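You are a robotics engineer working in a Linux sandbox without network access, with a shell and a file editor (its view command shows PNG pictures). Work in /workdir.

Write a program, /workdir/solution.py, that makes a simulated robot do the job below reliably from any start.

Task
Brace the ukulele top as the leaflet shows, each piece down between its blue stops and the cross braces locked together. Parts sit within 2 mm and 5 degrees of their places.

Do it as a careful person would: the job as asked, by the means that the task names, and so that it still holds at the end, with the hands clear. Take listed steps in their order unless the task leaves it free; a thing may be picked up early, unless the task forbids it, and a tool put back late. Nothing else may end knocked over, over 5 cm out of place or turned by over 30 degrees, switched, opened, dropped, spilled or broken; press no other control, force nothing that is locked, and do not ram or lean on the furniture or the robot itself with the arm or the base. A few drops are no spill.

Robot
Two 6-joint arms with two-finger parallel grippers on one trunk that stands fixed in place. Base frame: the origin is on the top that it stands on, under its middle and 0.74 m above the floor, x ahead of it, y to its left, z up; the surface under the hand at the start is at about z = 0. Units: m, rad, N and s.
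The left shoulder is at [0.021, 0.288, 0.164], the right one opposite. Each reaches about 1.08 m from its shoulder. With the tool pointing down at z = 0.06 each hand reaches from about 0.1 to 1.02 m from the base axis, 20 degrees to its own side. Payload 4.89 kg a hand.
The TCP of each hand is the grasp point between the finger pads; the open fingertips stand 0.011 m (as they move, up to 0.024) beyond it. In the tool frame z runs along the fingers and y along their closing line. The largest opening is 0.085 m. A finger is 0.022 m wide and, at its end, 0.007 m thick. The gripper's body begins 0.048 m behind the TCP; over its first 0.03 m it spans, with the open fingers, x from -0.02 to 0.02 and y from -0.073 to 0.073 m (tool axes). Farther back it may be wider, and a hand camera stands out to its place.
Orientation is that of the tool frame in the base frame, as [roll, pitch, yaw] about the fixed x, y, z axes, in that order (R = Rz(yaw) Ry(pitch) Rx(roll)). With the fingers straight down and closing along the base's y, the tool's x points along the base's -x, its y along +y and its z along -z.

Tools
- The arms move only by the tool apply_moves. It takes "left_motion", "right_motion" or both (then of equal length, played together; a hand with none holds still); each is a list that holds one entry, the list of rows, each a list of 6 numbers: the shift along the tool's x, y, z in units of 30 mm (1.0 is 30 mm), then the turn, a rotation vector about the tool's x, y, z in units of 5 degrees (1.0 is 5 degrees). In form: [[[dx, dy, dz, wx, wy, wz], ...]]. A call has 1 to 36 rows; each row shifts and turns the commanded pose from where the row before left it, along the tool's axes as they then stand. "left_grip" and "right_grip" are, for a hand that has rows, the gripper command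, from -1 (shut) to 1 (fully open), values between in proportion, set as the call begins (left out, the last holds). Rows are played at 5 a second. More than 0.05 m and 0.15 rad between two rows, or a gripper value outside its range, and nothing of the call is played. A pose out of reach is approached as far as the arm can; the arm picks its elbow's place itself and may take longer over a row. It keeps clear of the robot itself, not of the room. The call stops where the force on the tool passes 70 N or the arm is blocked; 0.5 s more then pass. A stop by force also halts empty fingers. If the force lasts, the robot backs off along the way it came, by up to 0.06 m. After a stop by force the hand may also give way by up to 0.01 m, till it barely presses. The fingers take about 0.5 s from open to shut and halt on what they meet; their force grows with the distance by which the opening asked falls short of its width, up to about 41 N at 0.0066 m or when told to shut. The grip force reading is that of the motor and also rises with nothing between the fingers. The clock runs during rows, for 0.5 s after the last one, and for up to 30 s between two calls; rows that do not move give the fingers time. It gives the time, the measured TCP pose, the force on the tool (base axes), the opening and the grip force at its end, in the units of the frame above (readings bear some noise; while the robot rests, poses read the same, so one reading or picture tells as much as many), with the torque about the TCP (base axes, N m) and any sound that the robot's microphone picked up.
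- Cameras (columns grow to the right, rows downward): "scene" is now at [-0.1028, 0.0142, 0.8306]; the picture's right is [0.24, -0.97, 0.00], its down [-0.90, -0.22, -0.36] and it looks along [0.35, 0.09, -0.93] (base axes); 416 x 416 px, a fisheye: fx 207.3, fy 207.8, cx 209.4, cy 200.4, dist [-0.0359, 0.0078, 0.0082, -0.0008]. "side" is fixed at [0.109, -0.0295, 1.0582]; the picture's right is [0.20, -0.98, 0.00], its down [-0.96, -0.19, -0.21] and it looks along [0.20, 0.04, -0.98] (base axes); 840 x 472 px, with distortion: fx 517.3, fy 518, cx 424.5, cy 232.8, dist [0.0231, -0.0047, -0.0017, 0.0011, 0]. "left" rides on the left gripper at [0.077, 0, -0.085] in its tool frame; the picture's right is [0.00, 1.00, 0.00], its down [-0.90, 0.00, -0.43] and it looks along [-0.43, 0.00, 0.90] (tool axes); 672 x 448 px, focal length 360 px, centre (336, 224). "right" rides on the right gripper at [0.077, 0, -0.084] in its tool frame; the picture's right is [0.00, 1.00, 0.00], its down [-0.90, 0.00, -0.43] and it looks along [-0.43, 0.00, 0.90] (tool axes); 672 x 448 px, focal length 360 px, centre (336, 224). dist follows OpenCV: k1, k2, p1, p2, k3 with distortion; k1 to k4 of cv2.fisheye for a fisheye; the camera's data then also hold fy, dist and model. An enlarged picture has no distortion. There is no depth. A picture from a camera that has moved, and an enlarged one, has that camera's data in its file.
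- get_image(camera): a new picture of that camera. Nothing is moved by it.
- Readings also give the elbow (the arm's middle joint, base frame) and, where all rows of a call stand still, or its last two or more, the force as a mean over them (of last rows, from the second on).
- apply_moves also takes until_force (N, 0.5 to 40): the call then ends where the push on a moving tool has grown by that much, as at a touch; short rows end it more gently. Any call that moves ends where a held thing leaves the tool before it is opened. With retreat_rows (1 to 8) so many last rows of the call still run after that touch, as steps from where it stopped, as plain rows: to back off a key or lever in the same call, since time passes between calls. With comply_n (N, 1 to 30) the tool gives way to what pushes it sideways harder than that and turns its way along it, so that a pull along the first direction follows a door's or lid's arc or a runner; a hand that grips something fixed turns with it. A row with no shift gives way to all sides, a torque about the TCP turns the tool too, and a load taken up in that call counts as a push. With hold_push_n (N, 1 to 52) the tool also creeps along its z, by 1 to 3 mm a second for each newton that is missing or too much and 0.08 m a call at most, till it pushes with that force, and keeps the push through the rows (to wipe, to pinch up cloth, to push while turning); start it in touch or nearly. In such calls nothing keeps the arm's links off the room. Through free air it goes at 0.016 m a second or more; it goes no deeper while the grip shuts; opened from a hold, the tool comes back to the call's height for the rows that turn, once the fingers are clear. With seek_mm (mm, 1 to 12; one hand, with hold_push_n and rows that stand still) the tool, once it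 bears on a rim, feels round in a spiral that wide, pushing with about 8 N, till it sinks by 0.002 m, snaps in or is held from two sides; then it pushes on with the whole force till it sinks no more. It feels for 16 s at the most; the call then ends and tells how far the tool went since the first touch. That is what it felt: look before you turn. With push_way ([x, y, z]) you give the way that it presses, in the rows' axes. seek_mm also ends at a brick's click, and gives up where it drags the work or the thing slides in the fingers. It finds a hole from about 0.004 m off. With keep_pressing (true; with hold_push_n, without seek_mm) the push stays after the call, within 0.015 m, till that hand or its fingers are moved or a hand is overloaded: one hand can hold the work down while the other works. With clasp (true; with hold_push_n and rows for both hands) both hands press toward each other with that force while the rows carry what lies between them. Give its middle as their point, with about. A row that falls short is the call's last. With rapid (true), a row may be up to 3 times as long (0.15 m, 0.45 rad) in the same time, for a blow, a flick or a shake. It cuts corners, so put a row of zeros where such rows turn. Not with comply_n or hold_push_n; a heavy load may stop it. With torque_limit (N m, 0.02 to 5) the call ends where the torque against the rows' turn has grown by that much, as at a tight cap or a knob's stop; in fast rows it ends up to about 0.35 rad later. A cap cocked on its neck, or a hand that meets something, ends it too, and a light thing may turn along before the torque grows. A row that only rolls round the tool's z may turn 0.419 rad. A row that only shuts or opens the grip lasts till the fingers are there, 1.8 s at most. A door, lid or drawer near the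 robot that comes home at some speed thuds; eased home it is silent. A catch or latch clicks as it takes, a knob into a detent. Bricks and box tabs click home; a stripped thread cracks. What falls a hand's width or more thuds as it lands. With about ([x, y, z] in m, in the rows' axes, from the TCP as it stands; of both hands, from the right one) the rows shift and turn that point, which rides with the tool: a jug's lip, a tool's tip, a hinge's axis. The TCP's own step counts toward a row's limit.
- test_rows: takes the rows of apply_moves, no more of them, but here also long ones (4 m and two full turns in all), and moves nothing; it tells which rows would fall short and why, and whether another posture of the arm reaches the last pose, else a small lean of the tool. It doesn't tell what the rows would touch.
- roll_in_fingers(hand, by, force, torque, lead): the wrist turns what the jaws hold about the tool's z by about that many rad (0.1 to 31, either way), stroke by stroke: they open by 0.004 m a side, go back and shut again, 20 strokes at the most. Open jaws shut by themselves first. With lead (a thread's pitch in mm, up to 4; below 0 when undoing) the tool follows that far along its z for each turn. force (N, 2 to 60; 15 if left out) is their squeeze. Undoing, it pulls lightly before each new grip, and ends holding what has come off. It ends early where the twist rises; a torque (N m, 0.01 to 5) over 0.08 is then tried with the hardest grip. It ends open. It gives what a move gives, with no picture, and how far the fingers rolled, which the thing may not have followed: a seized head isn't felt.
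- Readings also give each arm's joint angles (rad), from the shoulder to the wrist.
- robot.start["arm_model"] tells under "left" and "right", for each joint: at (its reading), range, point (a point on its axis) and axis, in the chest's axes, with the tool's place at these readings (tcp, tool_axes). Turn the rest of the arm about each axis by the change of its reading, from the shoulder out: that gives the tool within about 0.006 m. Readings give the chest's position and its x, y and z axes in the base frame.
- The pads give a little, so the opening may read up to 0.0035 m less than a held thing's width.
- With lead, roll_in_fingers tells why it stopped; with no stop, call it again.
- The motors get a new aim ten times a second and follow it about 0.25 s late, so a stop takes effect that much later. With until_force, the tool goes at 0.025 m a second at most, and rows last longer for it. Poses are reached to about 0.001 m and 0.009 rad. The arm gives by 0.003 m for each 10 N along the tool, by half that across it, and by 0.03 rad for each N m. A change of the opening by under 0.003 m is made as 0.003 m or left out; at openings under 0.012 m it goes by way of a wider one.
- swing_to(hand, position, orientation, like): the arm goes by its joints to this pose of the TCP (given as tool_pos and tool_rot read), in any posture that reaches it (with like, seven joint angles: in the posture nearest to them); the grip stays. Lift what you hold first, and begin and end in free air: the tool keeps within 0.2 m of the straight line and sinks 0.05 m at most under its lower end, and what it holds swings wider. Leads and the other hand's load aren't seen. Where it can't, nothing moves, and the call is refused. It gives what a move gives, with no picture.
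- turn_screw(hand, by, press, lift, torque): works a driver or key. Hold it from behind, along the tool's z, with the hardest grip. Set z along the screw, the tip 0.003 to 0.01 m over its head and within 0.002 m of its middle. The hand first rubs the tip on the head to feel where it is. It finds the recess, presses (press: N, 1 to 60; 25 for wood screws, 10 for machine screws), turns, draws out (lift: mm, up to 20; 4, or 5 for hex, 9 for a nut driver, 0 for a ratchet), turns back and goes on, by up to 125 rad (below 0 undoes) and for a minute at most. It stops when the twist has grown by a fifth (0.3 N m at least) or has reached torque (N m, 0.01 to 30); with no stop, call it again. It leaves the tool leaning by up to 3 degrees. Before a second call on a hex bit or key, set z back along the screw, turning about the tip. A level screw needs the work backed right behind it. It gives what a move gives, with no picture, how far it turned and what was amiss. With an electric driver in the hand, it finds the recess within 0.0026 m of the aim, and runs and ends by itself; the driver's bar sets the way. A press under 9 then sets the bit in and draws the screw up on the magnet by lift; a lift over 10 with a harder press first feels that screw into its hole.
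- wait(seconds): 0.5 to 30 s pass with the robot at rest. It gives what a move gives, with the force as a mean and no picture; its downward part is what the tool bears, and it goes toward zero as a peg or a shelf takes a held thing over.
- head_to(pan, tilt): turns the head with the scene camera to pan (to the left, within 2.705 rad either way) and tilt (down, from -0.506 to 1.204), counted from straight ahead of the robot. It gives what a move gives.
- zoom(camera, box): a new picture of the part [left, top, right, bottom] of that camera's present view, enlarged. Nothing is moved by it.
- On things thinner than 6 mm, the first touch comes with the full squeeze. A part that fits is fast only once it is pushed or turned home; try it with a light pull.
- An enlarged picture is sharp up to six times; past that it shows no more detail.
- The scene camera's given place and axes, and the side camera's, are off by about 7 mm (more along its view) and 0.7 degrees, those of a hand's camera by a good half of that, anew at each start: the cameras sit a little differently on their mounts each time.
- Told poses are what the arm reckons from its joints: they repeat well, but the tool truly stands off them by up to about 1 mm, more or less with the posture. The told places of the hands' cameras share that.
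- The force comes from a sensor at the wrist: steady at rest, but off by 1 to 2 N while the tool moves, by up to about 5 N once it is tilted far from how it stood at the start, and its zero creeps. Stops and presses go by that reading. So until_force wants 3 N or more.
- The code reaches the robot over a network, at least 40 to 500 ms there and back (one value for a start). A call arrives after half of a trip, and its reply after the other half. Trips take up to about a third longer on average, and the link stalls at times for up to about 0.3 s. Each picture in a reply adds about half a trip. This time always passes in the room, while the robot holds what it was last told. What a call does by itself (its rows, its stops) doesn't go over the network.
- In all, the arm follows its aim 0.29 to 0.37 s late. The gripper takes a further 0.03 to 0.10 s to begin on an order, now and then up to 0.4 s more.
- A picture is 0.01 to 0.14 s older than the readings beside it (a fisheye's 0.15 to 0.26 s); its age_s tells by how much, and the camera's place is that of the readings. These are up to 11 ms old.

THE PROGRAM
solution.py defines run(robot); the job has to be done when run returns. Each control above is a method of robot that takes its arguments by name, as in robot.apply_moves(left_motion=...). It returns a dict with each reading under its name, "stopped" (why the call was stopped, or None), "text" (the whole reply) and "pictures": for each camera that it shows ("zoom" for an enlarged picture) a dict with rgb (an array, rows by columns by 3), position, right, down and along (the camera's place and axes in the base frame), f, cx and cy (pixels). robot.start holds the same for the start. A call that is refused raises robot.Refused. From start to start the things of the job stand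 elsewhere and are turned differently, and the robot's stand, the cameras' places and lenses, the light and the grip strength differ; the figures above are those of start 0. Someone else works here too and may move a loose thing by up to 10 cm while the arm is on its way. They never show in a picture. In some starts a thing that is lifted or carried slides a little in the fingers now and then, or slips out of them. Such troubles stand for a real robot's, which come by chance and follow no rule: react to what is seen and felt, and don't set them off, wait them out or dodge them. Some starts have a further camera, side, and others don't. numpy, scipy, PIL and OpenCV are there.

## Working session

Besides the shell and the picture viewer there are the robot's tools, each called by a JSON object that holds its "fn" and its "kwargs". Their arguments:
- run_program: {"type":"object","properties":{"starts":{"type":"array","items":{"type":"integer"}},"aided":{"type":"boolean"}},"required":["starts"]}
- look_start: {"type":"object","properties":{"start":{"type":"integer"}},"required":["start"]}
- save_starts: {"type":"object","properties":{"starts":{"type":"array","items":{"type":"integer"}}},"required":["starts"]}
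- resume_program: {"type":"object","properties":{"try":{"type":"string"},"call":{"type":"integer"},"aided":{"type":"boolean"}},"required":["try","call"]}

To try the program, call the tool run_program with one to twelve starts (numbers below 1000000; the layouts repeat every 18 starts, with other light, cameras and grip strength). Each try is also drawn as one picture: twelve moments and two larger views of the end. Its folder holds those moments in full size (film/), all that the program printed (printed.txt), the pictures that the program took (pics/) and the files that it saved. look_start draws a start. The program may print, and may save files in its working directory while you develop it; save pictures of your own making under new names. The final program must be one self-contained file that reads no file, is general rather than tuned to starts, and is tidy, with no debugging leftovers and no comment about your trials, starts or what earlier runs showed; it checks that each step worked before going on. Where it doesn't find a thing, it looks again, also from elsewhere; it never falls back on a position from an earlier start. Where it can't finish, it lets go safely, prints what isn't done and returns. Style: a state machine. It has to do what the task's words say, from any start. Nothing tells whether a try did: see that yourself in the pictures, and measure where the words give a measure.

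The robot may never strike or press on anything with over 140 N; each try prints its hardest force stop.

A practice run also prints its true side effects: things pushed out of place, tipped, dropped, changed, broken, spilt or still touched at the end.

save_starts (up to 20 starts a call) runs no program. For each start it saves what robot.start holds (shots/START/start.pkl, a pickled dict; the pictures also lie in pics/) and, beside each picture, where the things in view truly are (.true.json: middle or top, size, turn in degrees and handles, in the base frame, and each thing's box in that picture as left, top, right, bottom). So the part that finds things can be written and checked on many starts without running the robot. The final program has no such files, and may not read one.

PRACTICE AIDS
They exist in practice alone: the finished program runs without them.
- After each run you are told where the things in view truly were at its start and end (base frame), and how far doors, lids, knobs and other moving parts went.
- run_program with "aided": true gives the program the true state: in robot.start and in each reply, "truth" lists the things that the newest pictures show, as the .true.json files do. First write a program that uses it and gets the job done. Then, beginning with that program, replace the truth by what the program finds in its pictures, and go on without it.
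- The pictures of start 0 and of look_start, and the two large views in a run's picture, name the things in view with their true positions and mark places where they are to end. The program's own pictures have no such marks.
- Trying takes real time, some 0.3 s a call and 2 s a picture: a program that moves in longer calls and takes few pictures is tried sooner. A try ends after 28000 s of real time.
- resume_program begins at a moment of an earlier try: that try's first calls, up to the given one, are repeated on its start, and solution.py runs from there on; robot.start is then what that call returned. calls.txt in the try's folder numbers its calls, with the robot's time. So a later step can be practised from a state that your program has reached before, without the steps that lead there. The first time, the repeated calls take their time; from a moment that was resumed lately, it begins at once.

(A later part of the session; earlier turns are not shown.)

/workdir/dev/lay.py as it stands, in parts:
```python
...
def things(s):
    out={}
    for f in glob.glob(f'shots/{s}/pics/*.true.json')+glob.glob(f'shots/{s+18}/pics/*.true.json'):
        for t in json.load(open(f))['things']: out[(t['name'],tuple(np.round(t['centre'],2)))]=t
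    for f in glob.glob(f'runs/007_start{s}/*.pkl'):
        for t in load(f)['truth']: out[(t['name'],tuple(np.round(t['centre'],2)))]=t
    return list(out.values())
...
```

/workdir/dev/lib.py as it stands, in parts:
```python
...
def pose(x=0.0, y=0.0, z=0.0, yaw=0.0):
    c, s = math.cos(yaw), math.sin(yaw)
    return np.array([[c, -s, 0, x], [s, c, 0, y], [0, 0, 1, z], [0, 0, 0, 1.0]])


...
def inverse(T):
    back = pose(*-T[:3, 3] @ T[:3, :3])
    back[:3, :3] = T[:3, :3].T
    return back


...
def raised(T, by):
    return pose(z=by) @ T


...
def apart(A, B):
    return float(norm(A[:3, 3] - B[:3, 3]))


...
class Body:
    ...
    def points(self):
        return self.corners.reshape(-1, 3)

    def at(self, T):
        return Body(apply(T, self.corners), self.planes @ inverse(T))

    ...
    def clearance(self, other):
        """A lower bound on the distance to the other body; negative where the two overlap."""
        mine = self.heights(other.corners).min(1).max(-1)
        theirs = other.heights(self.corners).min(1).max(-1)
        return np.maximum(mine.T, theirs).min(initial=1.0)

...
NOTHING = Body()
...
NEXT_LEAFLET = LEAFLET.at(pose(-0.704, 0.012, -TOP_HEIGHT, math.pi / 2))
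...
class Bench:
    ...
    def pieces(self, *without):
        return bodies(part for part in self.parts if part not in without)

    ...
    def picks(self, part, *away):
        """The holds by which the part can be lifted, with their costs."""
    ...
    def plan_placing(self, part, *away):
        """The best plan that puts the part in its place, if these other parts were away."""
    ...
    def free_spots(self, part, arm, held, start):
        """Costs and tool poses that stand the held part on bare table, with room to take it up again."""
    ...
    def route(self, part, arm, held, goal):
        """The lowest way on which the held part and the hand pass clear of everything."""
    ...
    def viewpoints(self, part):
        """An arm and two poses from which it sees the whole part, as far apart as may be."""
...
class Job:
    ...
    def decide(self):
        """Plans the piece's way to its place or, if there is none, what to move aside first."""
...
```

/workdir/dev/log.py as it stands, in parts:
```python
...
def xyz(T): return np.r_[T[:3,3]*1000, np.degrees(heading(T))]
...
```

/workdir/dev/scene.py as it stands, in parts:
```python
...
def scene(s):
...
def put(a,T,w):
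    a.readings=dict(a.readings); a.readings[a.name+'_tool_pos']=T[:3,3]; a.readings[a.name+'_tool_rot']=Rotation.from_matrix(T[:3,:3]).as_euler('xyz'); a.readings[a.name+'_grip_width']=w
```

```bash
cd /workdir; cat src/60_job*
```

```text
# ---------------------------------------------------------------- the job

MOST_TRIES, MOST_SETBACKS = 20, 50
LOOKOUT = 0.36
STATIONS = ([hanging(0.36, y, LOOKOUT, math.copysign(math.pi / 2, -y)) for y in (0.26, 0.03, -0.01, -0.2)]
            + [hanging(x, y, LOOKOUT, math.pi) for x in (0.22, 0.52) for y in (0.2, -0.2)]
            + [hanging(0.42, y, LOOKOUT, 0) for y in (0.42, 0, -0.42)])


def joint_shift(stalls):
    """The shift at which the upper cross brace most likely drops into the lower one.

    `stalls` lists the shifts at which it stuck, each with its height then. It sticks half-way
    down if it is off along one of the braces, and on top if it is off along both.
    """
    shifts = np.array(list(itertools.product(np.arange(-10, 11) * 0.2 * MM, repeat=2)))

    def clears(shift):
        return 1 / (1 + np.exp((abs(shifts - shift).T - JOINT_PLAY) / 0.00017))

    belief = (1 + (norm(shifts, axis=1) / 0.0009) ** 2) ** -3
    for shift, height in stalls:
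        x, y = clears(shift)
        belief *= 0.02 + ((1 - x) * (1 - y) if height > 0.013 else x + y - 2 * x * y)
    return max(shifts, key=lambda shift: belief @ clears(shift).prod(0))


class Job:
    """The state machine. Each state is a method that returns the next state."""

    def __init__(self, robot):
        self.robot = robot
        self.arms = [Arm(robot, "right", -1), Arm(robot, "left", 1)]
        self.bench = Bench(self.arms)
        self.parts = self.bench.parts
        self.arm, self.part = self.arms[0], self.parts[0]
        self.plan = self.held = self.failed = self.trouble = None
        self.stations, self.false_leads = list(STATIONS), []

    def run(self):
        state, setbacks = self.survey, 0
        while state:
            try:
                state = state()
            except (Setback, self.robot.Refused) as trouble:
                print(f"{self.part.name}, {state.__name__}: {trouble}")
                setbacks, self.failed, self.trouble = setbacks + 1, state, trouble
                state = None if state == self.finish else self.recover if setbacks < MOST_SETBACKS else self.finish
        undone = [part.name for part in self.parts if not part.done]
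        print("Not in place: " + ", ".join(undone) if undone else "The top is braced.")

    # ------------------------------------------------------------ states

    def survey(self):
        """Each hand learns the board's place and its camera's mount, and looks over its side."""
        bench = self.bench
        for arm in (arm for arm in self.arms if arm.board is None):
            towards = -arm.side * math.pi / 2
            side_view = self.look_from(arm, hanging(0.36, 0.04 + 0.23 * arm.side, LOOKOUT, towards))
            for x, y in ((0.36, 0.05), (0.3, -0.05), (0.42, 0.15)):
                views = [self.look_from(arm, hanging(x, y, LOOKOUT, towards))]
                board = find_board(views[0], self.parts)
                if board is not None:
                    break
            else:
                return self.finish
            x, y = board[:2, 3]
            if bench.leaflet is NOTHING:
                front = find_leaflet(self.look_from(arm, hanging(x - 0.03, y + 0.03 * arm.side, 0.34, math.pi) @ twist(ry=-0.5)), board)
                bench.leaflet = NOTHING if front is None else LEAFLET.at(front)
            views.append(self.look_from(arm, hanging(x, y, 0.2, -towards)))
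            arm.go(hanging(x, y, 0.2, math.pi), hanging(x, y, 0.12, math.pi))
            board, support = measure_board(views + [arm.look()], self.parts, bench.stops, board)
            if support < 0.6:
                raise Setback("the stops are not plain to see")
            bench.board = arm.board = board
            arm.tall = bench.tall()
            bench.overviews.append(side_view)
            for view in (side_view, views[0]):
                self.notice(view, [part for part in self.parts if part.brace == (arm.side < 0)])
        return self.choose

    def choose(self):
        """Turns to the next piece in the leaflet's order."""
        undone = [part for part in self.parts if not part.done]
        if not undone:
            return self.inspect
        self.part = undone[0]
        if self.part.tries > MOST_TRIES:
            return self.finish
        if self.stations and any(part.at is None for part in undone):
            return self.search
        if self.part.at is None:
            self.part.tries += MOST_TRIES // 2
            self.stations, self.false_leads = list(STATIONS), []
            return self.choose
        return self.study

    def search(self):
        """Looks for missing pieces from the next station."""
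        station = self.stations.pop(0)
        arms = [arm for arm in self.arms if arm.reaches(station)]
        if arms:
            arm = min(arms, key=lambda arm: arm.radius(station) - 0.15 * (arm is self.arm))
            self.notice(self.look_from(arm, station), self.parts)
        return self.choose

    def study(self):
        """Looks at the piece from two sides to learn how it lies and which piece it is."""
        part, bench = self.part, self.bench
        self.false_leads.append(part.at @ part.middle)
        arm, spots = bench.viewpoints(part)
        views = [self.look_from(arm, spot, part.blank.at(part.at).points) for spot in spots]
        T, support = measure_part(views, part, bench.board, bench.obstacles(part))
        if support < 0.55:
            raise Setback("it is not where it was seen")
        self.false_leads.pop()
        part.at = T
        if part.foot and abs(T[2, 3] - part.foot) < 0.001:
            bench.plate_rest = PLATE_REST.at(T)
        if not part.notch:
            return self.decide
        guesses = [(max(notch_seen(view, brace, T @ pose(yaw=yaw)) for view in views), i, yaw)
                   for i, brace in enumerate(self.parts) if brace.notch and not brace.done for yaw in (0, math.pi)]
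        (second, _, _), (best, i, yaw) = sorted(guesses)[-2:]
        if best < second + 0.2:
            self.plan = bench.plan_aside(part) if part.tries % 2 else None
            if self.plan is None:
                raise Setback("its notch is not plain to see")
            return self.pick
        brace = self.parts[i]
        part.at, brace.at = brace.at, T @ pose(yaw=yaw)
        return self.decide if brace is part else self.choose

    def decide(self):
        """Plans the piece's way to its place or, if there is none, what to move aside first."""
        part, bench = self.part, self.bench
        if part is not next(part for part in self.parts if not part.done):
            self.plan = bench.plan_aside(part)
        else:
            self.plan = bench.plan_placing(part)
            if self.plan is None:
                others = [other for other in self.parts[self.parts.index(part) + 1:] if other.at is not None]
                others.sort(key=lambda other: other.body.at(other.at).clearance(part.body.at(part.at)))
                for away in [[other] for other in others] + list(itertools.combinations(others, 2)):
                    if bench.plan_placing(part, *away):
                        self.part, away[0].done = away[0], False
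                        return self.study
                self.plan = bench.plan_aside(part)
        return self.drag if self.plan is None else self.pick

    def drag(self):
        """Draws a piece that the fingers cannot get round into the open, pressing lightly on its top."""
        arm, start, goal = self.bench.plan_drag(self.part)
        if self.notice(self.look_from(arm, raised(start, 0.09), opening=0.04), self.parts):
            return self.choose
        arm.go(raised(start, 0.025), opening=0.0)
        if not arm.feel(raised(start, -0.006), 4, 0.002) or arm.tool[2, 3] > start[2, 3] + 0.006:
            raise Setback("it is not where it was seen")
        arm.go(raised(arm.tool, -0.002))
        arm.feel(at_height(goal, arm.tool[2, 3]), 15)
        arm.go(raised(arm.tool, 0.06), pace=0.015)
        self.part.at = goal @ inverse(start) @ self.part.at
        self.lose(self.part)
        return self.choose

    def pick(self):
        """Takes hold of the piece, after a last look at it and its neighbours."""
        part, (arm, grip) = self.part, self.plan.first
        view = self.look_from(arm, backed(part.at @ grip.pose, 0.09), opening=grip.width + PICK_PLAY)
        part.tries += 1
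        if self.notice(view, self.parts):
            return self.choose
        T, support = fit_part([view], part, part.at, RESTING, 0.005, self.bench.obstacles(part))
        if support < 0.6:
            T, support = fit_part([view], part, part.at, (5, 5, 3, 8, 3, 5), 0.005, self.bench.obstacles(part))
        if support < 0.24:
            raise Setback("it is not where it was seen")
        part.at = T
        self.take(self.plan.first)
        self.refit_held([arm.look()], (8, 1, 0.5, 0.1, 0.3, 1), 0.01)
        return self.hand_over if self.plan.meeting is not None else self.deliver()

    def hand_over(self):
        """Gives a piece that lay on its side to the other hand, a quarter turn round."""
        part, (giver, grip), (taker, next_grip) = self.part, self.plan.first, self.plan.last
        self.carry(self.plan.meeting @ grip.pose)
        part.at = giver.tool @ self.held
        taker.travel(backed(part.at @ next_grip.pose, 0.09), next_grip.width + PICK_PLAY)
        giving = (PALM + fingers(giver.opening)).at(giver.tool)
        part.at, _ = fit_part([taker.look()], part, part.at, (4, 3, 3, 1, 2, 2), 0.005, giving)
        self.take(self.plan.last)
        giver.grip(grip.width + PICK_PLAY)
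        giver.go(backed(giver.tool, 0.08), pace=0.015)
        giver.park()
        self.refit_held([taker.look()], (5, 1, 2, 0.5, 2, 1), 0.008)
        return self.deliver()

    def set_aside(self):
        """Lays the held piece on a free spot of the table."""
        arm = self.arm
        _, spot = next(self.bench.free_spots(self.part, arm, self.held, arm.tool), (0, None))
        if spot is None:
            raise Setback("there is no free spot on the table")
        self.carry(raised(spot, 0.018))
        arm.feel(raised(spot, -0.006), 5, 0.002)
        self.release(arm.tool @ self.held)
        return self.choose

    def seat(self):
        """Lines the held piece up with its stops and lowers it between them."""
        arm, part = self.arm, self.part
        hover = 0.034 if part.notch == "down" else 0.025
        self.carry(raised(plumb(arm.board @ self.plan.slot @ inverse(self.held)), hover))
        stalls = []
        for _ in range(8 if part.notch == "down" else 5):
            goal, point = self.line_up()
            shift = (arm.board @ part.place)[:2, :2] @ joint_shift(stalls)
            arm.go(pose(*shift, hover - 0.012) @ goal, pace=0.005)
            arm.settle(pose(*shift) @ goal, point)
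            if not arm.feel(at_height(arm.tool, goal[2, 3] - 0.007), 4, 0.0015):
                raise Setback("it did not touch down")
            miss = (apply(arm.tool, point) - apply(goal, point)) @ (arm.board @ part.place)[:3, :3]
            if part.notch == "down" and miss[2] > 0.0066:
                stalls.append((miss[:2], miss[2]))
            elif miss[2] < (0.0052 if part.notch == "down" else 0.011):
                arm.push(10)
                if arm.tool[2, 3] - goal[2, 3] < 0.0035:
                    self.release(arm.board @ self.plan.slot)
                    return self.check
            arm.go(at_height(arm.tool, goal[2, 3] + hover), pace=0.005)
        raise Setback("it does not go down between its stops")

    def check(self):
        """Presses on the piece to feel that it is down, and sees that it lies between its stops."""
        arm, part = self.arm, self.part
        part.at, lookout, opening = arm.board @ part.place, arm.tool, arm.opening
        for x in (-0.2, 0.2) if part.brace else (0,):
            top = hanging(*apply(part.at, part.size * (x, 0, 1)) + (0, 0, tip(0.0)), heading(lookout))
            arm.go(raised(top, 0.025), opening=0.0)
            if not arm.feel(raised(top, -0.005), 8, 0.002) or abs(arm.tool[2, 3] - top[2, 3]) > 0.0015:
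                raise Setback("it is not down")
            arm.go(raised(arm.tool, 0.025))
        arm.go(lookout, opening=opening)
        part.miss = self.in_place(arm.look(), part)
        if part.miss is None:
            raise Setback("it does not lie between its stops")
        part.done = True
        return self.choose

    def inspect(self):
        """Looks the finished top over, and takes up again whatever has left its place."""
        arm, doubtful = self.arm, list(self.parts)
        for x, y, towards in ((0, -0.04, -math.pi / 2), (0, 0.04, math.pi / 2), (-0.04, 0, math.pi), (0, 0, 0)):
            station = hanging(*arm.board[:2, 3] + (x, y), 0.24, towards)
            if doubtful and arm.reaches(station):
                view = self.look_from(arm, station)
                doubtful = [part for part in doubtful if self.in_place(view, part) is None]
        for part in doubtful:
            self.lose(part)
        return self.choose if doubtful else self.finish

    def recover(self):
        """Frees the hands after a setback and has the piece looked for again."""
        for arm in self.arms:
            if arm is not self.arm and arm.tool[2, 3] < 0.25:
                self.withdraw(arm)
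                arm.park()
        if self.arm.holding and self.held is not None and self.failed != self.set_aside:
            return self.set_aside
        self.let_go(self.arm)
        if isinstance(self.trouble, Unreachable):
            self.arm.draw_in()
        if any(arm.board is None for arm in self.arms):
            return self.survey
        if self.held is not None or not isinstance(self.trouble, Unreachable):
            self.lose(self.part)
        return self.choose

    def finish(self):
        """Sets down whatever is held and takes both hands away."""
        for arm in self.arms:
            self.let_go(arm)
            arm.park()

    # ------------------------------------------------------------ steps that states share

    def look_from(self, arm, station, at=None, opening=None):
        for other in self.arms:
            if other is not arm:
                other.park()
        self.arm = arm
        arm.travel(station, opening)
        return arm.look(at)

    def lose(self, part):
        """Forgets where the piece is and plans to look for it, first round that place."""
        self.stations = list(STATIONS)
        if part.at is not None:
            x, y = (self.arm.tool if part is self.part and self.held is not None else part.at)[:2, 3]
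            self.stations[:0] = [pose(x, y, 0, towards) @ hanging(0.04, 0, LOOKOUT, 0) for towards in (math.pi, math.pi / 2)]
        part.at, part.done, self.held = None, False, None
        part.tries += 1

    def notice(self, view, parts):
        """Brings the places of these loose pieces up to date. Tells whether one had been moved."""
        bench, loose = self.bench, [part for part in parts if not part.done]
        gone = [part for part in loose if part.at is not None and is_gone(view, part, bench.obstacles(part))]
        for part in gone:
            self.lose(part)
        for part in loose:
            if part.at is None:
                ruled_out = [A for A, B in itertools.combinations(self.false_leads, 2) if apart(A, B) < 0.015]
                part.at = sight_part(view, part, bench.board, ruled_out, bench.pieces(), bench.obstacles())
        return bool(gone)

    def take(self, hold):
        """Goes in by feel and shuts the fingers on the piece."""
        part, (arm, grip), failed = self.part, hold, self.bench.failed_picks
        T = part.at @ grip.pose
        deeper = 0.001 * min(2, sum(apart(T, F) < 0.03 for _, F in failed))
        failed.append((arm, T))
        arm.go(backed(T, grip.depth + 0.03))
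        if arm.feel(backed(T, -deeper), 5):
            if offset(arm.tool, T)[2] > max(0.002, grip.depth - 0.006):
                raise Setback("the fingers met something")
            arm.go(backed(arm.tool, 0.001 + tip(grip.width) - tip(arm.opening)))
        arm.grip(grip.width - 0.011 if grip.width > 0.025 else 0.0)     # shut fingers would reach deeper
        if not arm.holding or abs(arm.opening - grip.width) > 0.003:
            raise Setback("the fingers did not shut on it")
        failed.pop()
        miss = offset(T, arm.tool)
        self.arm, self.held = arm, pose(-miss[0], 0, -miss[2]) @ inverse(grip.pose)

    def refit_held(self, views, doubt, reach):
        """Measures how the piece sits in the fingers."""
        arm = self.arm
        tips = arm.tool @ pose(z=tip(arm.opening) - 0.005)
        T, support = fit_part(views, self.part, arm.tool @ self.held, doubt, reach, NOTHING, tips)
        if support < 0.4:
            raise Setback("it does not sit right in the fingers")
        self.held, self.part.at = inverse(arm.tool) @ T, T

    def deliver(self):
        return self.set_aside if self.plan.slot is None else self.seat

    def carry(self, goal):
        goals = self.bench.route(self.part, self.arm, self.held, goal)
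        self.arm.test(*goals)
        self.arm.go(*goals, pace=0.02)
        if not self.arm.holding:
            raise Setback("it slipped out of the fingers")

    def see_board(self, view, hiders):
        """The board's frame as this view shows it."""
        board, support = fit([view], "stop", self.bench.stops, self.arm.board, (3, 3, 1.5, 0, 0, 0.7), 0.004, hiders)
        if support < 0.5:
            raise Setback("the stops are not plain to see")
        return board

    def line_up(self):
        """The tool pose that seats the held piece, and the point in the hand that matters most."""
        arm, part, slot = self.arm, self.part, self.plan.slot
        view = arm.look()
        self.refit_held([view], (0.7, 0.7, 2, 0.5, 1, 1), 0.006)
        if part.brace:
            end = part.blank.at(self.held).points[:, 0].max()
            stretches = [box(-12, 12, -8, 8, 5, 25).at(arm.tool @ pose(x)) for x in (end - 0.008, 0.022)]
            self.refit_held([arm.look(stretch.points) for stretch in stretches], (1, 1, 4, 0.5, 3, 1), 0.002)
        board = at_height(self.see_board(view, self.bench.pieces()), arm.board[2, 3])
        if part.notch == "down":
            board = board @ pose(*next(other.miss for other in self.parts if other.notch == "up"))
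        anchor = apply(part.place, np.array([NOTCH_AT * MM if part.notch else 0, 0, 0]))
        goal = plumb(board @ slot @ inverse(self.held))
        point = apply(self.held @ inverse(slot), anchor)
        return pose(*apply(board, anchor) - apply(goal, point)) @ goal, point

    def in_place(self, view, part):
        """The piece's small shift from its place, in the board's axes, or None if it is not there."""
        board = self.see_board(view, self.bench.pieces())
        hiders = self.bench.pieces(part) + self.bench.stops.at(board)
        T, support = fit_part([view], part, board @ part.place, (2, 2, 0.2, 0.05, 0.05, 2), 0.003, hiders)
        miss = offset(board @ part.place, T)
        if support < 0.5 or norm(miss[:2]) > 0.0016 or abs(miss[5]) > 3.5 * DEG:
            return None
        return part.place[:3, :2] @ np.clip(miss[:2], -0.0005, 0.0005)

    def release(self, at):
        self.withdraw(self.arm)
        self.part.at, self.held = at, None

    def withdraw(self, arm):
        """Opens the fingers, if they hold something, and draws them back."""
        if arm.holding:
            arm.grip(arm.opening + RELEASE_PLAY)
        arm.go(backed(arm.tool, 0.07), pace=0.015)

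    def let_go(self, arm):
        """Lowers what the hand holds until it rests, and leaves it there."""
        if arm.holding:
            arm.feel(at_height(arm.tool, 0.0), 5)
        if arm.tool[2, 3] < 0.25:
            self.withdraw(arm)


def run(robot):
    Job(robot).run()
```

```bash
cd /workdir; for f in mk.py ed.py scene.py t7.py t13.py drop.py log.py trace.py tl.sh sm.sh ev.sh util.py; do echo "#### $f"; cat dev/$f; done
```

```text
#### mk.py
import glob,sys
src=''.join(open(f).read() for f in sorted(glob.glob('/workdir/src/*.py')))
open('/workdir/dev/lib.py','w').write(src)
if len(sys.argv)>1:
    open('/workdir/solution.py','w').write(src+''.join('\n\n'+open(f).read() for f in sys.argv[1:] if f!='final'))
#### ed.py
def sub(f, a, b):
    s = open(f).read(); assert s.count(a) == 1, (f, a, s.count(a))
    open(f, 'w').write(s.replace(a, b))
def between(f, a, b, new):
    s = open(f).read(); i = s.index(a); j = s.index(b, i) if b else len(s)
    open(f, 'w').write(s[:i] + new + s[j:])
H, G, S, R, W, V, F, A, P, J = ('/workdir/src/' + n + '.py' for n in '00_head 10_geometry 15_solid 20_gripper 25_work 30_vision 35_find 40_arm 50_plan 60_job'.split())
#### scene.py
# offline scenes
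from lay import *
class Fake: pass
def scene(s):
    Fake.start=load(f'shots/{s}/start.pkl') if os.path.exists(f'shots/{s}/start.pkl') else load(f'shots/{s+18}/start.pkl')
    job=Job(Fake); b=job.bench; th=things(s); tr={t['name'].replace('ukulele ',''):t for t in th}
    leaf=min([t for t in th if t['name']=='leaflet'],key=lambda t:abs(t['centre'][1]))
    F=pose(*leaf['centre'][:2],0,(leaf['yaw']+90+90)%180*DEG-90*DEG)@pose(-0.0965+0.007)
    b.leaflet=LEAFLET.at(F)
    X={0:(318,16),}
    import glob
    fs=sorted(glob.glob(f'runs/0[12]*_start{s}/v0*.pkl')); 
    for f in fs[::-1]:
        B=load(f).get('lens',{}).get('left',[None]*3)[2]
        if B is not None: break
    b.board=pose(round((B[0,3]-.018)/.05)*.05+.018,round((B[1,3]-.016)/.05)*.05+.016,TOP_HEIGHT,-90*DEG)
    for a in job.arms: a.board=b.board; a.tall=b.tall()
    for p in job.parts: t=tr[p.name]; p.at=pose(*t['centre'][:2],p.foot,t['yaw']*DEG)
    b.plate_rest=PLATE_REST.at(job.parts[0].at)
    return job
def put(a,T,w):
    a.readings=dict(a.readings); a.readings[a.name+'_tool_pos']=T[:3,3]; a.readings[a.name+'_tool_rot']=Rotation.from_matrix(T[:3,:3]).as_euler('xyz'); a.readings[a.name+'_grip_width']=w
#### t7.py
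# offline planning over all layouts
from lay import *
class Fake: pass
for s in range(18):
    Fake.start=load(f'shots/{s}/start.pkl') if os.path.exists(f'shots/{s}/start.pkl') else load(f'shots/{s+18}/start.pkl')
    job=Job(Fake); b=job.bench; th=things(s); tr={t['name'].replace('ukulele ',''):t for t in th}
    leaf=min([t for t in th if t['name']=='leaflet'],key=lambda t:abs(t['centre'][1]))
    F=pose(*leaf['centre'][:2],0,(leaf['yaw']+90+90)%180*DEG-90*DEG)@pose(-0.0965+0.007)
    b.leaflet=LEAFLET.at(F); b.board=pose(0.318 if F[0,3]<0.54 else 0.368,round((F[1,3]-0.016)/0.05).__mul__(0.05).__add__(0.016).clip(0.016,0.116) if 0 else float(np.clip(round((F[1,3]-0.016)/0.05)*0.05+0.016,0.016,0.116)),TOP_HEIGHT,-90*DEG)
    v=Sight.__new__(View); pic=Fake.start['pictures']['left']
    if s<12:
        l=Lens(); mkview(f'runs/007_start{s}/left_zone0.pkl',l); B=find_board(mkview(f'runs/007_start{s}/left_board1.pkl',l),job.parts)
        b.board=pose(round((B[0,3]-.018)/.05)*.05+.018,round((B[1,3]-.016)/.05)*.05+.016,TOP_HEIGHT,-90*DEG)
    for a in job.arms: a.board=b.board
    for p in job.parts: t=tr[p.name]; p.at=pose(*t['centre'][:2],p.foot,t['yaw']*DEG)
    b.plate_rest=PLATE_REST.at(job.parts[0].at)
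    out=f'{s} {b.board[:2,3]}:'; t0=time.time()
    for p in job.parts:
        arm,ends=b.viewpoints(p)
        pl=b.plan_placing(p)
        if pl is None:
            r=[(hand_room(g.width,PICK_PLAY).at(p.at@g.pose).clearance(b.obstacles(p)),hand_room(g.width,PICK_PLAY).at(p.at@g.pose).clearance(b.floor()),g.width) for g in p.grips if (p.at@g.pose)[2,2]<-.9 and g.width<.03]
            out+=f' | {p.name[:3]} NONE {np.array(max(r))*1000} picks{len(list(b.picks(p)))} slot{p.body.at(b.board@p.place).clearance(b.pieces(p)):.3f}'
        else:
            a,g=pl.first; a.readings=dict(a.readings); T=p.at@g.pose; a.readings[a.name+'_tool_pos']=T[:3,3]; a.readings[a.name+'_tool_rot']=Rotation.from_matrix(T[:3,:3]).as_euler('xyz'); a.readings[a.name+'_grip_width']=g.width
            r=b.route(p,a,inverse(g.pose),raised(b.board@pl.slot@g.pose,0.025))
            out+=f' | {p.name[:3]} {arm.name[0]}{apart(*ends)*100:.0f} {a.name[0]} {pl.cost:.1f} x{g.pose[0,3]*1000:.0f} w{g.width*1000:.0f} h{(r[0][2,3]-g.pose[2,3])*1000:.0f}'+('v' if len(r)>3 else '')
        p.at=b.board@p.place; p.done=True
    print(out,round(time.time()-t0,1))
#### t13.py
from scene import *
import lib,inspect
src=inspect.getsource(lib.fit).replace('    return T, (2 * worst','    INFO[:]=[round(worst,2),round(found.sum()/total,2),[round(found[facing == side].mean(),2) for side in np.unique(facing)],[int((facing == side).sum()) for side in np.unique(facing)]]\n    return T, (2 * worst')
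lib.INFO=[]; exec(src,lib.__dict__)
job=scene(2); B=job.bench; p=B.parts[1]; ims=[]
for pair_ in ((48,49),(51,52),(57,58)):
  vs=[V('027_start2',n) for n in pair_]
  for lie in p.lies():
    T=pose(.4415,-.266,0,77.6*DEG)@lie
    T,s=fit_part(vs,p,T,RESTING,0.004,NOTHING); print(pair_,lie[2,1:3],xyz(T@p.middle).round(1),round(s,2),*lib.INFO)
    if lie[2,2]>.5: ims+= [draw(vs[0],[(p.blank.at(T),(0,0,255))],1)[:,220:460],mapim(vs[0],'spruce')[:,220:460]]
cv2.imwrite('view/pl.png',np.hstack(ims))
#### drop.py
import random as _rnd
_carry = Job.carry; _dropped = set(); _R = []
def _carry2(self, goal):
    if not _R: _R.append(_rnd.Random(int(self.arms[0].home[0,3]*1e4) + int(self.arms[1].first_picture['rgb'].sum() % 100000)))
    if self.part.name in _dropped or self.plan.slot is None or self.plan.meeting is not None or _R[0].random() < 0.15: return _carry(self, goal)
    _dropped.add(self.part.name); arm = self.arm
    goals = self.bench.route(self.part, arm, self.held, goal); arm.test(*goals)
    path = arm.path(goals, 0.02); k = int(_R[0].uniform(0.4, 0.95) * len(path))
    arm.play(path[:k]); log('!! FORCED DROP', self.part.name, _short(arm.tool))
    arm.play((path[k:] + [path[-1]] * 4)[:4], arm.opening + 0.005); arm.grip(0.0)
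    raise Setback('forced drop')
Job.carry = _carry2
#### log.py
import pickle as _pk, os as _os
np.set_printoptions(suppress=True, linewidth=200, precision=2)
_LOG = open('log.txt', 'w'); _N = [0]; _TRUTH = {}
def log(*a):
    print(*a, file=_LOG); _LOG.flush()
def mmdeg(e): return np.r_[e[:3]*1000, np.degrees(e[3:])]
def xyz(T): return np.r_[T[:3,3]*1000, np.degrees(heading(T))]
def f1(v): return '['+' '.join(f'{x:.1f}' for x in v)+']'
class _Spy:
    def __init__(s, robot): s.r = robot; s.calls = 0; s.arms = {}
    def __getattr__(s, k):
        v = getattr(s.r, k)
        if not callable(v) or k == 'Refused': return v
        def f(**kw):
            r = v(**kw); s.calls += 1
            if k in ('get_image', 'zoom'):
                _N[0] += 1; cam = kw['camera']; pic = list(r['pictures'].values())[0]
                _pk.dump({'pic': pic, 'truth': r.get('truth'), 'hand': cam, 'lens': {n: (a.lens.mount, a.lens.tint, a.board) for n, a in s.arms.items()}, 'read': {a: b for a, b in s.last.items() if a not in ('pictures', 'truth')}}, open(f'v{_N[0]:03d}.pkl', 'wb'))
                ch = ''
                for t in r.get('truth') or []:
                    if 'brace' in t['name'] or 'block' in t['name'] or 'plate' in t['name']:
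                        key = (t['centre'], t['yaw'], t['tilt'])
                        if _TRUTH.get(t['name']) != key: ch += f" | {t['name'].replace('ukulele ','')[:5]}{'R' if 'rest' in t['name'] else ''} {key}"
                        _TRUTH[t['name']] = key
                log(f'  #{s.calls} pic v{_N[0]:03d} {cam}{ch}')
            elif k != 'test_rows':
                s.last = r
            return r
        return f

def _resume(robot, k=0):
    st = _pk.load(open(f'/workdir/shots/{k}/start.pkl', 'rb'))
    class Fake: start = st
    arms = []
    for n, s in (('left', 1), ('right', -1)):
        a = Arm(Fake, n, s); a.robot = robot; a.readings = robot.start; arms.append(a)
    robot.arms = {a.name: a for a in arms}; robot.last = robot.start
    return arms

_play = Arm.play
def _play2(self, path, opening=None, **o):
    try: return _play(self, path, opening, **o)
    finally:
        r = self.readings; h = self.name
        snd = [l for l in r['text'].split('\n') if any(w in l for w in ('sound', 'reach', 'thud', 'click'))]
        log(f"  #{self.robot.calls} t{r['time_s']:.0f} {h[0]} {f1(xyz(self.tool))} e{f1(mmdeg(offset(path[-1], self.tool)))} F{f1(r[h+'_wrist_force'])} M{f1(np.array(r[h+'_ft_torque'])*10)} w{r[h+'_grip_width']*1000:.1f} g{r[h+'_grip_force']:.0f}", (r['stopped'] or '')[:60].replace('stopped in ',''), *[x[:150] for x in snd])
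        if norm(r[h+'_wrist_force']) > 14 and 'hold_push_n' not in o: log('!! FORCE', self.robot.calls, h, f1(xyz(self.tool)), f1(r[h+'_wrist_force']))
Arm.play = _play2
#### trace.py
import time as _time, traceback as _tb
def _short(v):
    if isinstance(v, np.ndarray) and v.shape == (4, 4): return f1(xyz(v)) + f'^{math.degrees(math.acos(min(1,max(-1,v[2,2])))):.0f}'
    if isinstance(v, (float, np.floating)): return f'{v:.2f}'
    if isinstance(v, tuple): return '(' + ' '.join(map(_short, v)) + ')'
    if isinstance(v, Arm): return v.name
    return str(v)
_fit0 = fit
def fit(views, material, body, guess, doubt, reach, hiders=NOTHING, alike=NOTHING, calibrate=False):
    T, s = _fit0(views, material, body, guess, doubt, reach, hiders, alike, calibrate)
    if not _QUIET[0]: log(f'    fit {material} {f1(mmdeg(offset(guess, T)))} {s:.2f}')
    return T, s
_QUIET = [0]
def _quiet(name, show):
    f = globals()[name]
    def g(*a, **k):
        _QUIET[0] += 1
        try: r = f(*a, **k)
        finally: _QUIET[0] -= 1
        show(a, r); return r
    globals()[name] = g
_quiet('sight_part', lambda a, r: log('   sight', a[1].name, _short(r)))
_quiet('measure_part', lambda a, r: log('   measure', a[1].name, _short(r)))
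_quiet('notch_seen', lambda a, r: r > 0.15 and log('   notch', a[1].name, _short(a[2]), _short(r)))
def _state(name):
    f = getattr(Job, name)
    def g(self):
        log(f'== {name} {self.part.name} t{self.arm.readings["time_s"]:.0f} call{self.robot.calls} cpu{_time.process_time():.0f}')
        try: r = f(self)
        except Setback as e: log('!! SETBACK', self.part.name, name, str(e)[:90]); raise
        if name == 'decide' and self.plan:
            p = self.plan; log('   plan', _short((p.cost, p.first.arm, p.first.grip.pose, p.first.grip.width * 1000, p.last.arm, p.last.grip.pose, p.meeting, p.slot)))
        return r
    g.__name__ = name; setattr(Job, name, g)
for _n in 'survey search study decide drag pick hand_over set_aside seat check inspect recover finish'.split(): _state(_n)
_lu = Job.line_up
def _line_up(self):
    g, p = _lu(self); _G[:] = g, p, self; log('   goal', _short(g), 'held', f1(mmdeg(offset(pose(), self.held @ self.plan.last.grip.pose))))
    _pk.dump({'held': self.held, 'goal': g, 'point': p, 'slot': self.plan.slot, 'part': self.part.name, 'grip': self.plan.last.grip.pose}, open(f'g{_N[0]:03d}.pkl', 'wb')); return g, p
Job.line_up = _line_up; _G = []
def _miss(a):
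    g, p, j = _G; return f1((apply(a.tool, p) - apply(g, p)) @ (a.board @ j.part.place)[:3, :3] * 1000) + f' yaw {math.degrees(wrap(heading(a.tool) - heading(g))):.1f}'

_feel = Arm.feel
def _feel2(self, goal, force, pace=0.005):
    r = _feel(self, goal, force, pace)
    if force == 4: log('   touch', _G[2].part.name, r, _miss(self))
    if force == 8: log('   press', r, f'{(self.tool[2,3]-goal[2,3]-0.005)*1000:.2f}')
    return r
Arm.feel = _feel2
_push = Arm.push
def _push2(self, force):
    _push(self, force); log('   pushed', _G[2].part.name, _miss(self))
Arm.push = _push2
def run(robot):
    robot = _Spy(robot); job = Job(robot); robot.arms = {a.name: a for a in job.arms}; robot.last = robot.start
    job.run()
    log('END', [p.done for p in job.parts], f't{job.arm.readings["time_s"]:.0f} calls{robot.calls} cpu{_time.process_time():.0f}')
#### tl.sh
#!/bin/bash
# timeline from a pattern on: tl.sh run pattern lines
sed -n "/$2/,\$p" runs/$1/log.txt | grep -E '^==|^!!|plan|measure|sight|\|' | grep -v '== recover\|== choose' | sed -e 's/ cross brace//g; s/^  #[0-9]* pic/  /; s/ t[0-9]* call/ c/; s/ cpu[0-9]*//; s/\.0\b//g' | awk '/^==/{printf "\n%s", $2" "$3" "$NF; next} {printf " ;%s", substr($0,3,150)}' | cut -c1-${4:-330} | head -${3:-30}
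#### sm.sh
#!/bin/bash
# summary of a run's log
grep -v '^  #[0-9]* t[0-9]' $1/log.txt | grep -v 'pic v[0-9]* [a-z]*$' | cut -c1-${2:-210}
#### ev.sh
#!/bin/bash
# key events of runs
for d in "$@"; do echo "--- $d"; grep -E '^!!|touch|pushed|press|END|plan|goal' $d/log.txt | sed -e 's/ cross brace//; s/True //; s/\^180//g' | awk '/goal/{sub(/.*held/,"held"); printf "%s ", $0; next} /pushed|press/{sub(/^ +/,""); sub(/pushed [a-z ]*\[/,"pushed ["); printf " | %s", $0; next} /touch/{sub(/^ +touch/,""); printf "%s", $0; if (1) printf "\n   "; next} {printf "\n%s\n", $0}' | grep -v '^ *$' | cut -c1-200; done
#### util.py
import pickle, sys, os, time
sys.path.insert(0,'/workdir/dev')
from lib import *
np.set_printoptions(suppress=True,linewidth=170,precision=2)
def load(n): return pickle.load(open(n,'rb'))
def toolof(d):
    T=pose(*d['read'][d['hand']+'_tool_pos']); T[:3,:3]=Rotation.from_euler('xyz',d['read'][d['hand']+'_tool_rot']).as_matrix(); return T
def mkview(n,lens,w=None):
    d=load(n)
    if d['hand']+'_tool_pos' not in d['read']:
        p=d['pic']; C=pose(*p['position']); C[:3,:3]=np.stack([p['right'],p['down'],p['along']],1)
        Mt=pose(0.077,0,-0.0843); a=25.5*DEG; Mt[:3,:3]=np.array([[0,1,0],[-math.cos(a),0,-math.sin(a)],[-math.sin(a),0,math.cos(a)]]).T
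        T=C@inverse(Mt); d['read'].update({d['hand']+'_tool_pos':T[:3,3],d['hand']+'_tool_rot':Rotation.from_matrix(T[:3,:3]).as_euler('xyz'),d['hand']+'_grip_width':w or 0.085})
    pass; v=View(d['pic'],lens,fingers(float(np.clip(d['read'][d['hand']+'_grip_width'],0,.085))).at(toolof(d))); v.d=d; v.tool=toolof(d); return v
def mmdeg(e): return np.r_[e[:3]*1000,np.degrees(e[3:])]
def xyz(T): return np.r_[T[:3,3]*1000,np.degrees(heading(T))]
def draw(view,sets,scale=2):
    im=cv2.resize(np.uint8(view.rgb[...,::-1]),None,fx=scale,fy=scale,interpolation=cv2.INTER_CUBIC)
    for body,col in sets:
        P,n=view.outline(body)
        for u in view.project(P): cv2.circle(im,tuple(np.int32(np.round(((u+.5)*scale-.5)*16))),12,col,-1,cv2.LINE_AA,4)
    return im
def V(run,n,late=None):
    import glob
    f=f'runs/{run}/v{n:03d}.pkl'; d=load(f); l=Lens()
    l.mount,l.tint,B=load(sorted(glob.glob(f'runs/{run}/v*.pkl'))[-1])['lens'][d['hand']]
    v=mkview(f,l); v.board=B; return v
def truthpose(v,p):
    t=[t for t in v.d['truth'] if t['name'].endswith(p.name)][0]
    return pose(*t['centre'][:2],t['centre'][2]-p.size[2]/2,t['yaw']*DEG)
def mapim(v,m): return np.uint8(255*np.dstack([v.maps[m]]*3))
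def tile(spec,name='view/pl.png',cols=3,sc=0.66):
    ims=[]
    for run,n in spec:
        v=V(run,n); im=cv2.resize(np.uint8(v.rgb[...,::-1]),None,fx=sc,fy=sc,interpolation=cv2.INTER_AREA)
        cv2.putText(im,f'{run[9:]}:{n}',(5,18),0,.6,(255,0,0),2); ims.append(im)
    while len(ims)%cols: ims.append(ims[0]*0)
    cv2.imwrite(name,np.vstack([np.hstack(ims[i:i+cols]) for i in range(0,len(ims),cols)]))
```

```bash
cd /workdir; python3 dev/mk.py; cat > dev/t7.py <<'E'
# offline planning over all layouts
from scene import *
for s in range(18):
    job=scene(s); b=job.bench
    out=f'{s} {b.board[:2,3]}:'; t0=time.time()
    for p in job.parts:
        arm,ends=b.viewpoints(p)
        pl=b.plan_placing(p)
        if pl is None:
            out+=f' | {p.name[:3]} NONE picks{len(list(b.picks(p)))} slot{p.body.at(b.board@p.place).clearance(b.pieces(p)):.3f}'
        else:
            a,g=pl.first; put(a,p.at@g.pose,g.width)
            r=b.route(p,a,inverse(g.pose),raised(b.board@pl.slot@g.pose,0.025))
            out+=f' | {p.name[:3]} {arm.name[0]}{apart(*ends)*100:.0f} {a.name[0]} {pl.cost:.1f} x{g.pose[0,3]*1000:.0f} w{g.width*1000:.0f} h{(r[0][2,3]-g.pose[2,3])*1000:.0f}'+('v' if len(r)>3 else '')
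        p.at=b.board@p.place; p.done=True
    print(out,round(time.time()-t0,1))
print(NEXT_LEAFLET.at(b.board).points.min(0)-b.board[:3,3],NEXT_LEAFLET.at(b.board).points.max(0)-b.board[:3,3])
print([ (t['name'],np.round(t['centre'],3),t['size'],t['yaw']) for t in things(17) if 'leaflet' in t['name']], b.board[:3,3])
E
python3 dev/t7.py
```

```text
0 [0.32 0.02]: | bri l42 l 2.5 x0 w24 h46 | low r21 r 1.2 x18 w8 h46 | upp r32 r 3.0 x60 w8 h54 | str r31 r 0.6 x0 w8 h54v | end l42 l 0.3 x0 w14 h54 | nec NONE picks28 slot0.024 10.5
1 [0.37 0.12]: | bri l42 l 2.5 x0 w24 h46 | low r42 r 0.6 x18 w8 h46 | upp r42 r 0.8 x18 w8 h54 | str r31 r 0.6 x0 w8 h54 | end l42 l 0.3 x0 w14 h54 | nec l42 l 2.6 x-18 w28 h46 8.8
2 [0.32 0.12]: | bri l42 l 2.4 x0 w24 h46 | low r31 r 0.5 x18 w8 h46 | upp r44 r 0.8 x18 w8 h54 | str r31 r 0.6 x0 w8 h54 | end l42 l 0.4 x0 w14 h46 | nec NONE picks20 slot0.024 8.2
3 [0.37 0.07]: | bri NONE picks55 slot0.118 | low r42 r 0.6 x18 w8 h46 | upp r42 r 0.5 x18 w8 h54 | str r31 r 0.7 x0 w8 h54 | end l42 l 0.3 x0 w14 h54 | nec l44 l 0.4 x0 w28 h46 9.8
4 [0.37 0.07]: | bri l42 l 2.4 x0 w24 h46 | low r42 r 0.6 x18 w8 h46 | upp r42 r 0.8 x18 w8 h54 | str r42 r 0.5 x0 w8 h54v | end l42 l 0.3 x0 w14 h54 | nec NONE picks11 slot0.024 7.4
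5 [0.37 0.07]: | bri NONE picks36 slot0.109 | low r42 r 0.6 x18 w8 h46 | upp r42 r 0.8 x18 w8 h54 | str r42 r 0.6 x0 w8 h54v | end l42 l 0.4 x0 w14 h54 | nec l22 l 0.4 x0 w28 h54 9.2
6 [0.37 0.07]: | bri NONE picks24 slot0.132 | low r42 r 0.6 x18 w8 h46 | upp r42 r 0.8 x18 w8 h54 | str r31 r 0.7 x0 w8 h54 | end l42 l 0.4 x0 w14 h54 | nec l44 l 0.3 x0 w28 h46 10.1
7 [0.37 0.02]: | bri l42 l 2.4 x0 w24 h46 | low r42 r 0.6 x18 w8 h46 | upp r42 r 0.8 x18 w8 h54 | str r31 r 0.6 x0 w8 h70v | end l42 l 0.4 x0 w14 h54 | nec l31 l 1.0 x8 w28 h46 8.0
8 [0.37 0.02]: | bri l42 l 2.4 x0 w24 h46 | low r42 r 0.9 x-45 w8 h46 | upp r42 r 0.8 x18 w8 h54 | str r31 r 0.7 x0 w8 h54 | end l44 l 0.3 x0 w14 h54 | nec NONE picks28 slot0.024 11.2
9 [0.37 0.07]: | bri l42 l 2.4 x0 w24 h46 | low r42 r 0.6 x18 w8 h46 | upp r42 r 0.8 x18 w8 h54 | str r42 r 0.5 x0 w8 h46v | end l42 l 0.4 x0 w14 h54 | nec l42 l 0.3 x0 w28 h46 8.0
10 [0.32 0.12]: | bri NONE picks29 slot0.133 | low r31 r 0.6 x18 w8 h46 | upp r31 r 0.7 x18 w8 h54 | str r42 r 0.5 x0 w8 h54v | end l42 l 0.4 x0 w14 h54 | nec l42 l 0.5 x0 w44 h46 10.7
11 [0.37 0.07]: | bri l42 l 2.4 x0 w24 h46 | low r42 r 2.2 x18 w8 h46 | upp r42 l 3.8 x18 w8 h54 | str r42 r 0.5 x0 w8 h54 | end l42 l 0.4 x0 w14 h54 | nec l42 l 0.5 x0 w28 h46 7.7
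12 [0.37 0.07]: | bri l42 l 2.5 x0 w24 h46 | low r42 r 0.8 x18 w8 h46 | upp r42 r 0.8 x18 w8 h54 | str r44 r 0.6 x0 w8 h54v | end l42 l 0.3 x0 w14 h54 | nec l42 l 0.6 x0 w44 h46 8.0
13 [0.37 0.07]: | bri l42 l 2.4 x0 w24 h46 | low r31 r 0.6 x18 w8 h46 | upp r42 l 3.9 x18 w8 h54 | str r42 r 0.5 x0 w8 h54 | end l42 l 0.4 x0 w14 h54 | nec l42 l 0.4 x0 w28 h46 9.4
14 [0.37 0.07]: | bri l42 l 2.5 x0 w24 h46 | low r31 r 0.8 x18 w8 h46 | upp r42 r 0.8 x18 w8 h54 | str r31 r 0.7 x0 w8 h54 | end l42 l 0.3 x0 w14 h54 | nec l31 l 0.4 x0 w28 h46 8.1
15 [0.32 0.07]: | bri NONE picks12 slot0.111 | low r20 r 0.6 x18 w8 h46 | upp r42 r 0.8 x18 w8 h54 | str r42 r 0.6 x0 w8 h54 | end l42 l 0.3 x0 w14 h54 | nec l42 l 0.3 x0 w28 h46 8.3
16 [0.37 0.07]: | bri l42 l 2.5 x0 w24 h46 | low r42 r 0.6 x18 w8 h46 | upp r42 l 5.9 x60 w8 h54 | str r31 r 0.7 x0 w8 h54 | end l42 l 0.3 x0 w14 h54 | nec l44 l 0.4 x0 w28 h46 9.2
17 [0.37 0.07]: | bri l42 l 2.4 x0 w24 h46 | low r42 r 0.7 x18 w8 h46 | upp r42 r 0.5 x18 w8 h54 | str r42 r 0.6 x0 w8 h54 | end l42 l 0.4 x0 w14 h54 | nec NONE picks20 slot0.024 9.1
[ 0.    0.49 -0.02] [0.21 0.92 0.25]
[('leaflet', array([0.66, 0.13, 0.13]), [0.42, 0.193, 0.265], -99.0)] [0.37 0.07 0.02]
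```

```bash
cd /workdir; cat > dev/t14.py <<'E'
from scene import *
for s in (0,2,4,8,17,3,5,6,10,15):
    job=scene(s); b=job.bench
    k=5 if s in (0,2,4,8,17) else 0
    for p in job.parts[:k]: p.at=b.board@p.place; p.done=True
    p=job.parts[k]; job.part=p
    t0=time.time(); st=job.decide()
    out=f'{s} {st.__name__} {job.part.name} '
    if st.__name__=='study':
        st=job.decide(); out+=st.__name__
    pl=job.plan
    if pl:
        a,g=pl.first; q=job.part; put(a,q.at@g.pose,g.width)
        c,T=next(b.free_spots(q,a,inverse(g.pose),a.tool))
        out+=f' {a.name} w{g.width*1000:.0f} cost {pl.cost:.1f} from {xyz(q.at).round()} to {xyz(T@inverse(g.pose)).round()}'
        q.at=T@inverse(g.pose); pl=b.plan_placing(p); out+=f' then {pl and round(pl.cost,1)}'
    for a in job.arms: a.tall=NOTHING
    print(out, round(time.time()-t0,1))
E
python3 dev/t14.py; grep -c set_aside runs/026*/log.txt
```

```text
0 pick neck block  left w28 cost 6.4 from [226. 274.   0. 115.] to [256. 261.   0. 115.] then 1.0 7.6
2 pick neck block  left w44 cost 7.0 from [262. 446.   0.  69.] to [493. 398.   0.  69.] then 0.5 7.2
4 pick neck block  left w28 cost 9.7 from [225. 319.   0.  19.] to [457. 342.   0.  19.] then 0.3 6.7
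8 pick neck block  left w28 cost 6.4 from [212. 248.   0. 115.] to [266. 261.   0. 115.] then 0.5 8.4
17 pick neck block  left w44 cost 6.5 from [ 200.  273.    0. -113.] to [ 443.  348.    0. -113.] then 0.5 7.3
3 study neck block pick left w28 cost 3.9 from [304. 305.   0. -58.] to [588. 346.   0. -13.] then 2.4 11.0
5 study end block pick left w14 cost 2.6 from [441. 333.   0. -87.] to [488. 346.   0. -87.] then 2.4 8.7
6 study end block pick left w14 cost 3.5 from [419. 328.   0. -83.] to [448. 386.   0. -83.] then 2.5 9.4
10 pick bridge plate  left w64 cost 7.7 from [270. 360.   9. -92.] to [414. 356.   0. -92.] then None 35.3
15 pick bridge plate  left w64 cost 11.9 from [ 214.  324.    9. -111.] to [341. 414.   0. 159.] then 2.7 13.3
runs/026_start108/log.txt:1
runs/026_start109/log.txt:1
runs/026_start110/log.txt:2
runs/026_start111/log.txt:1
runs/026_start112/log.txt:1
runs/026_start113/log.txt:1
runs/026_start114/log.txt:1
runs/026_start115/log.txt:1
runs/026_start116/log.txt:3
```

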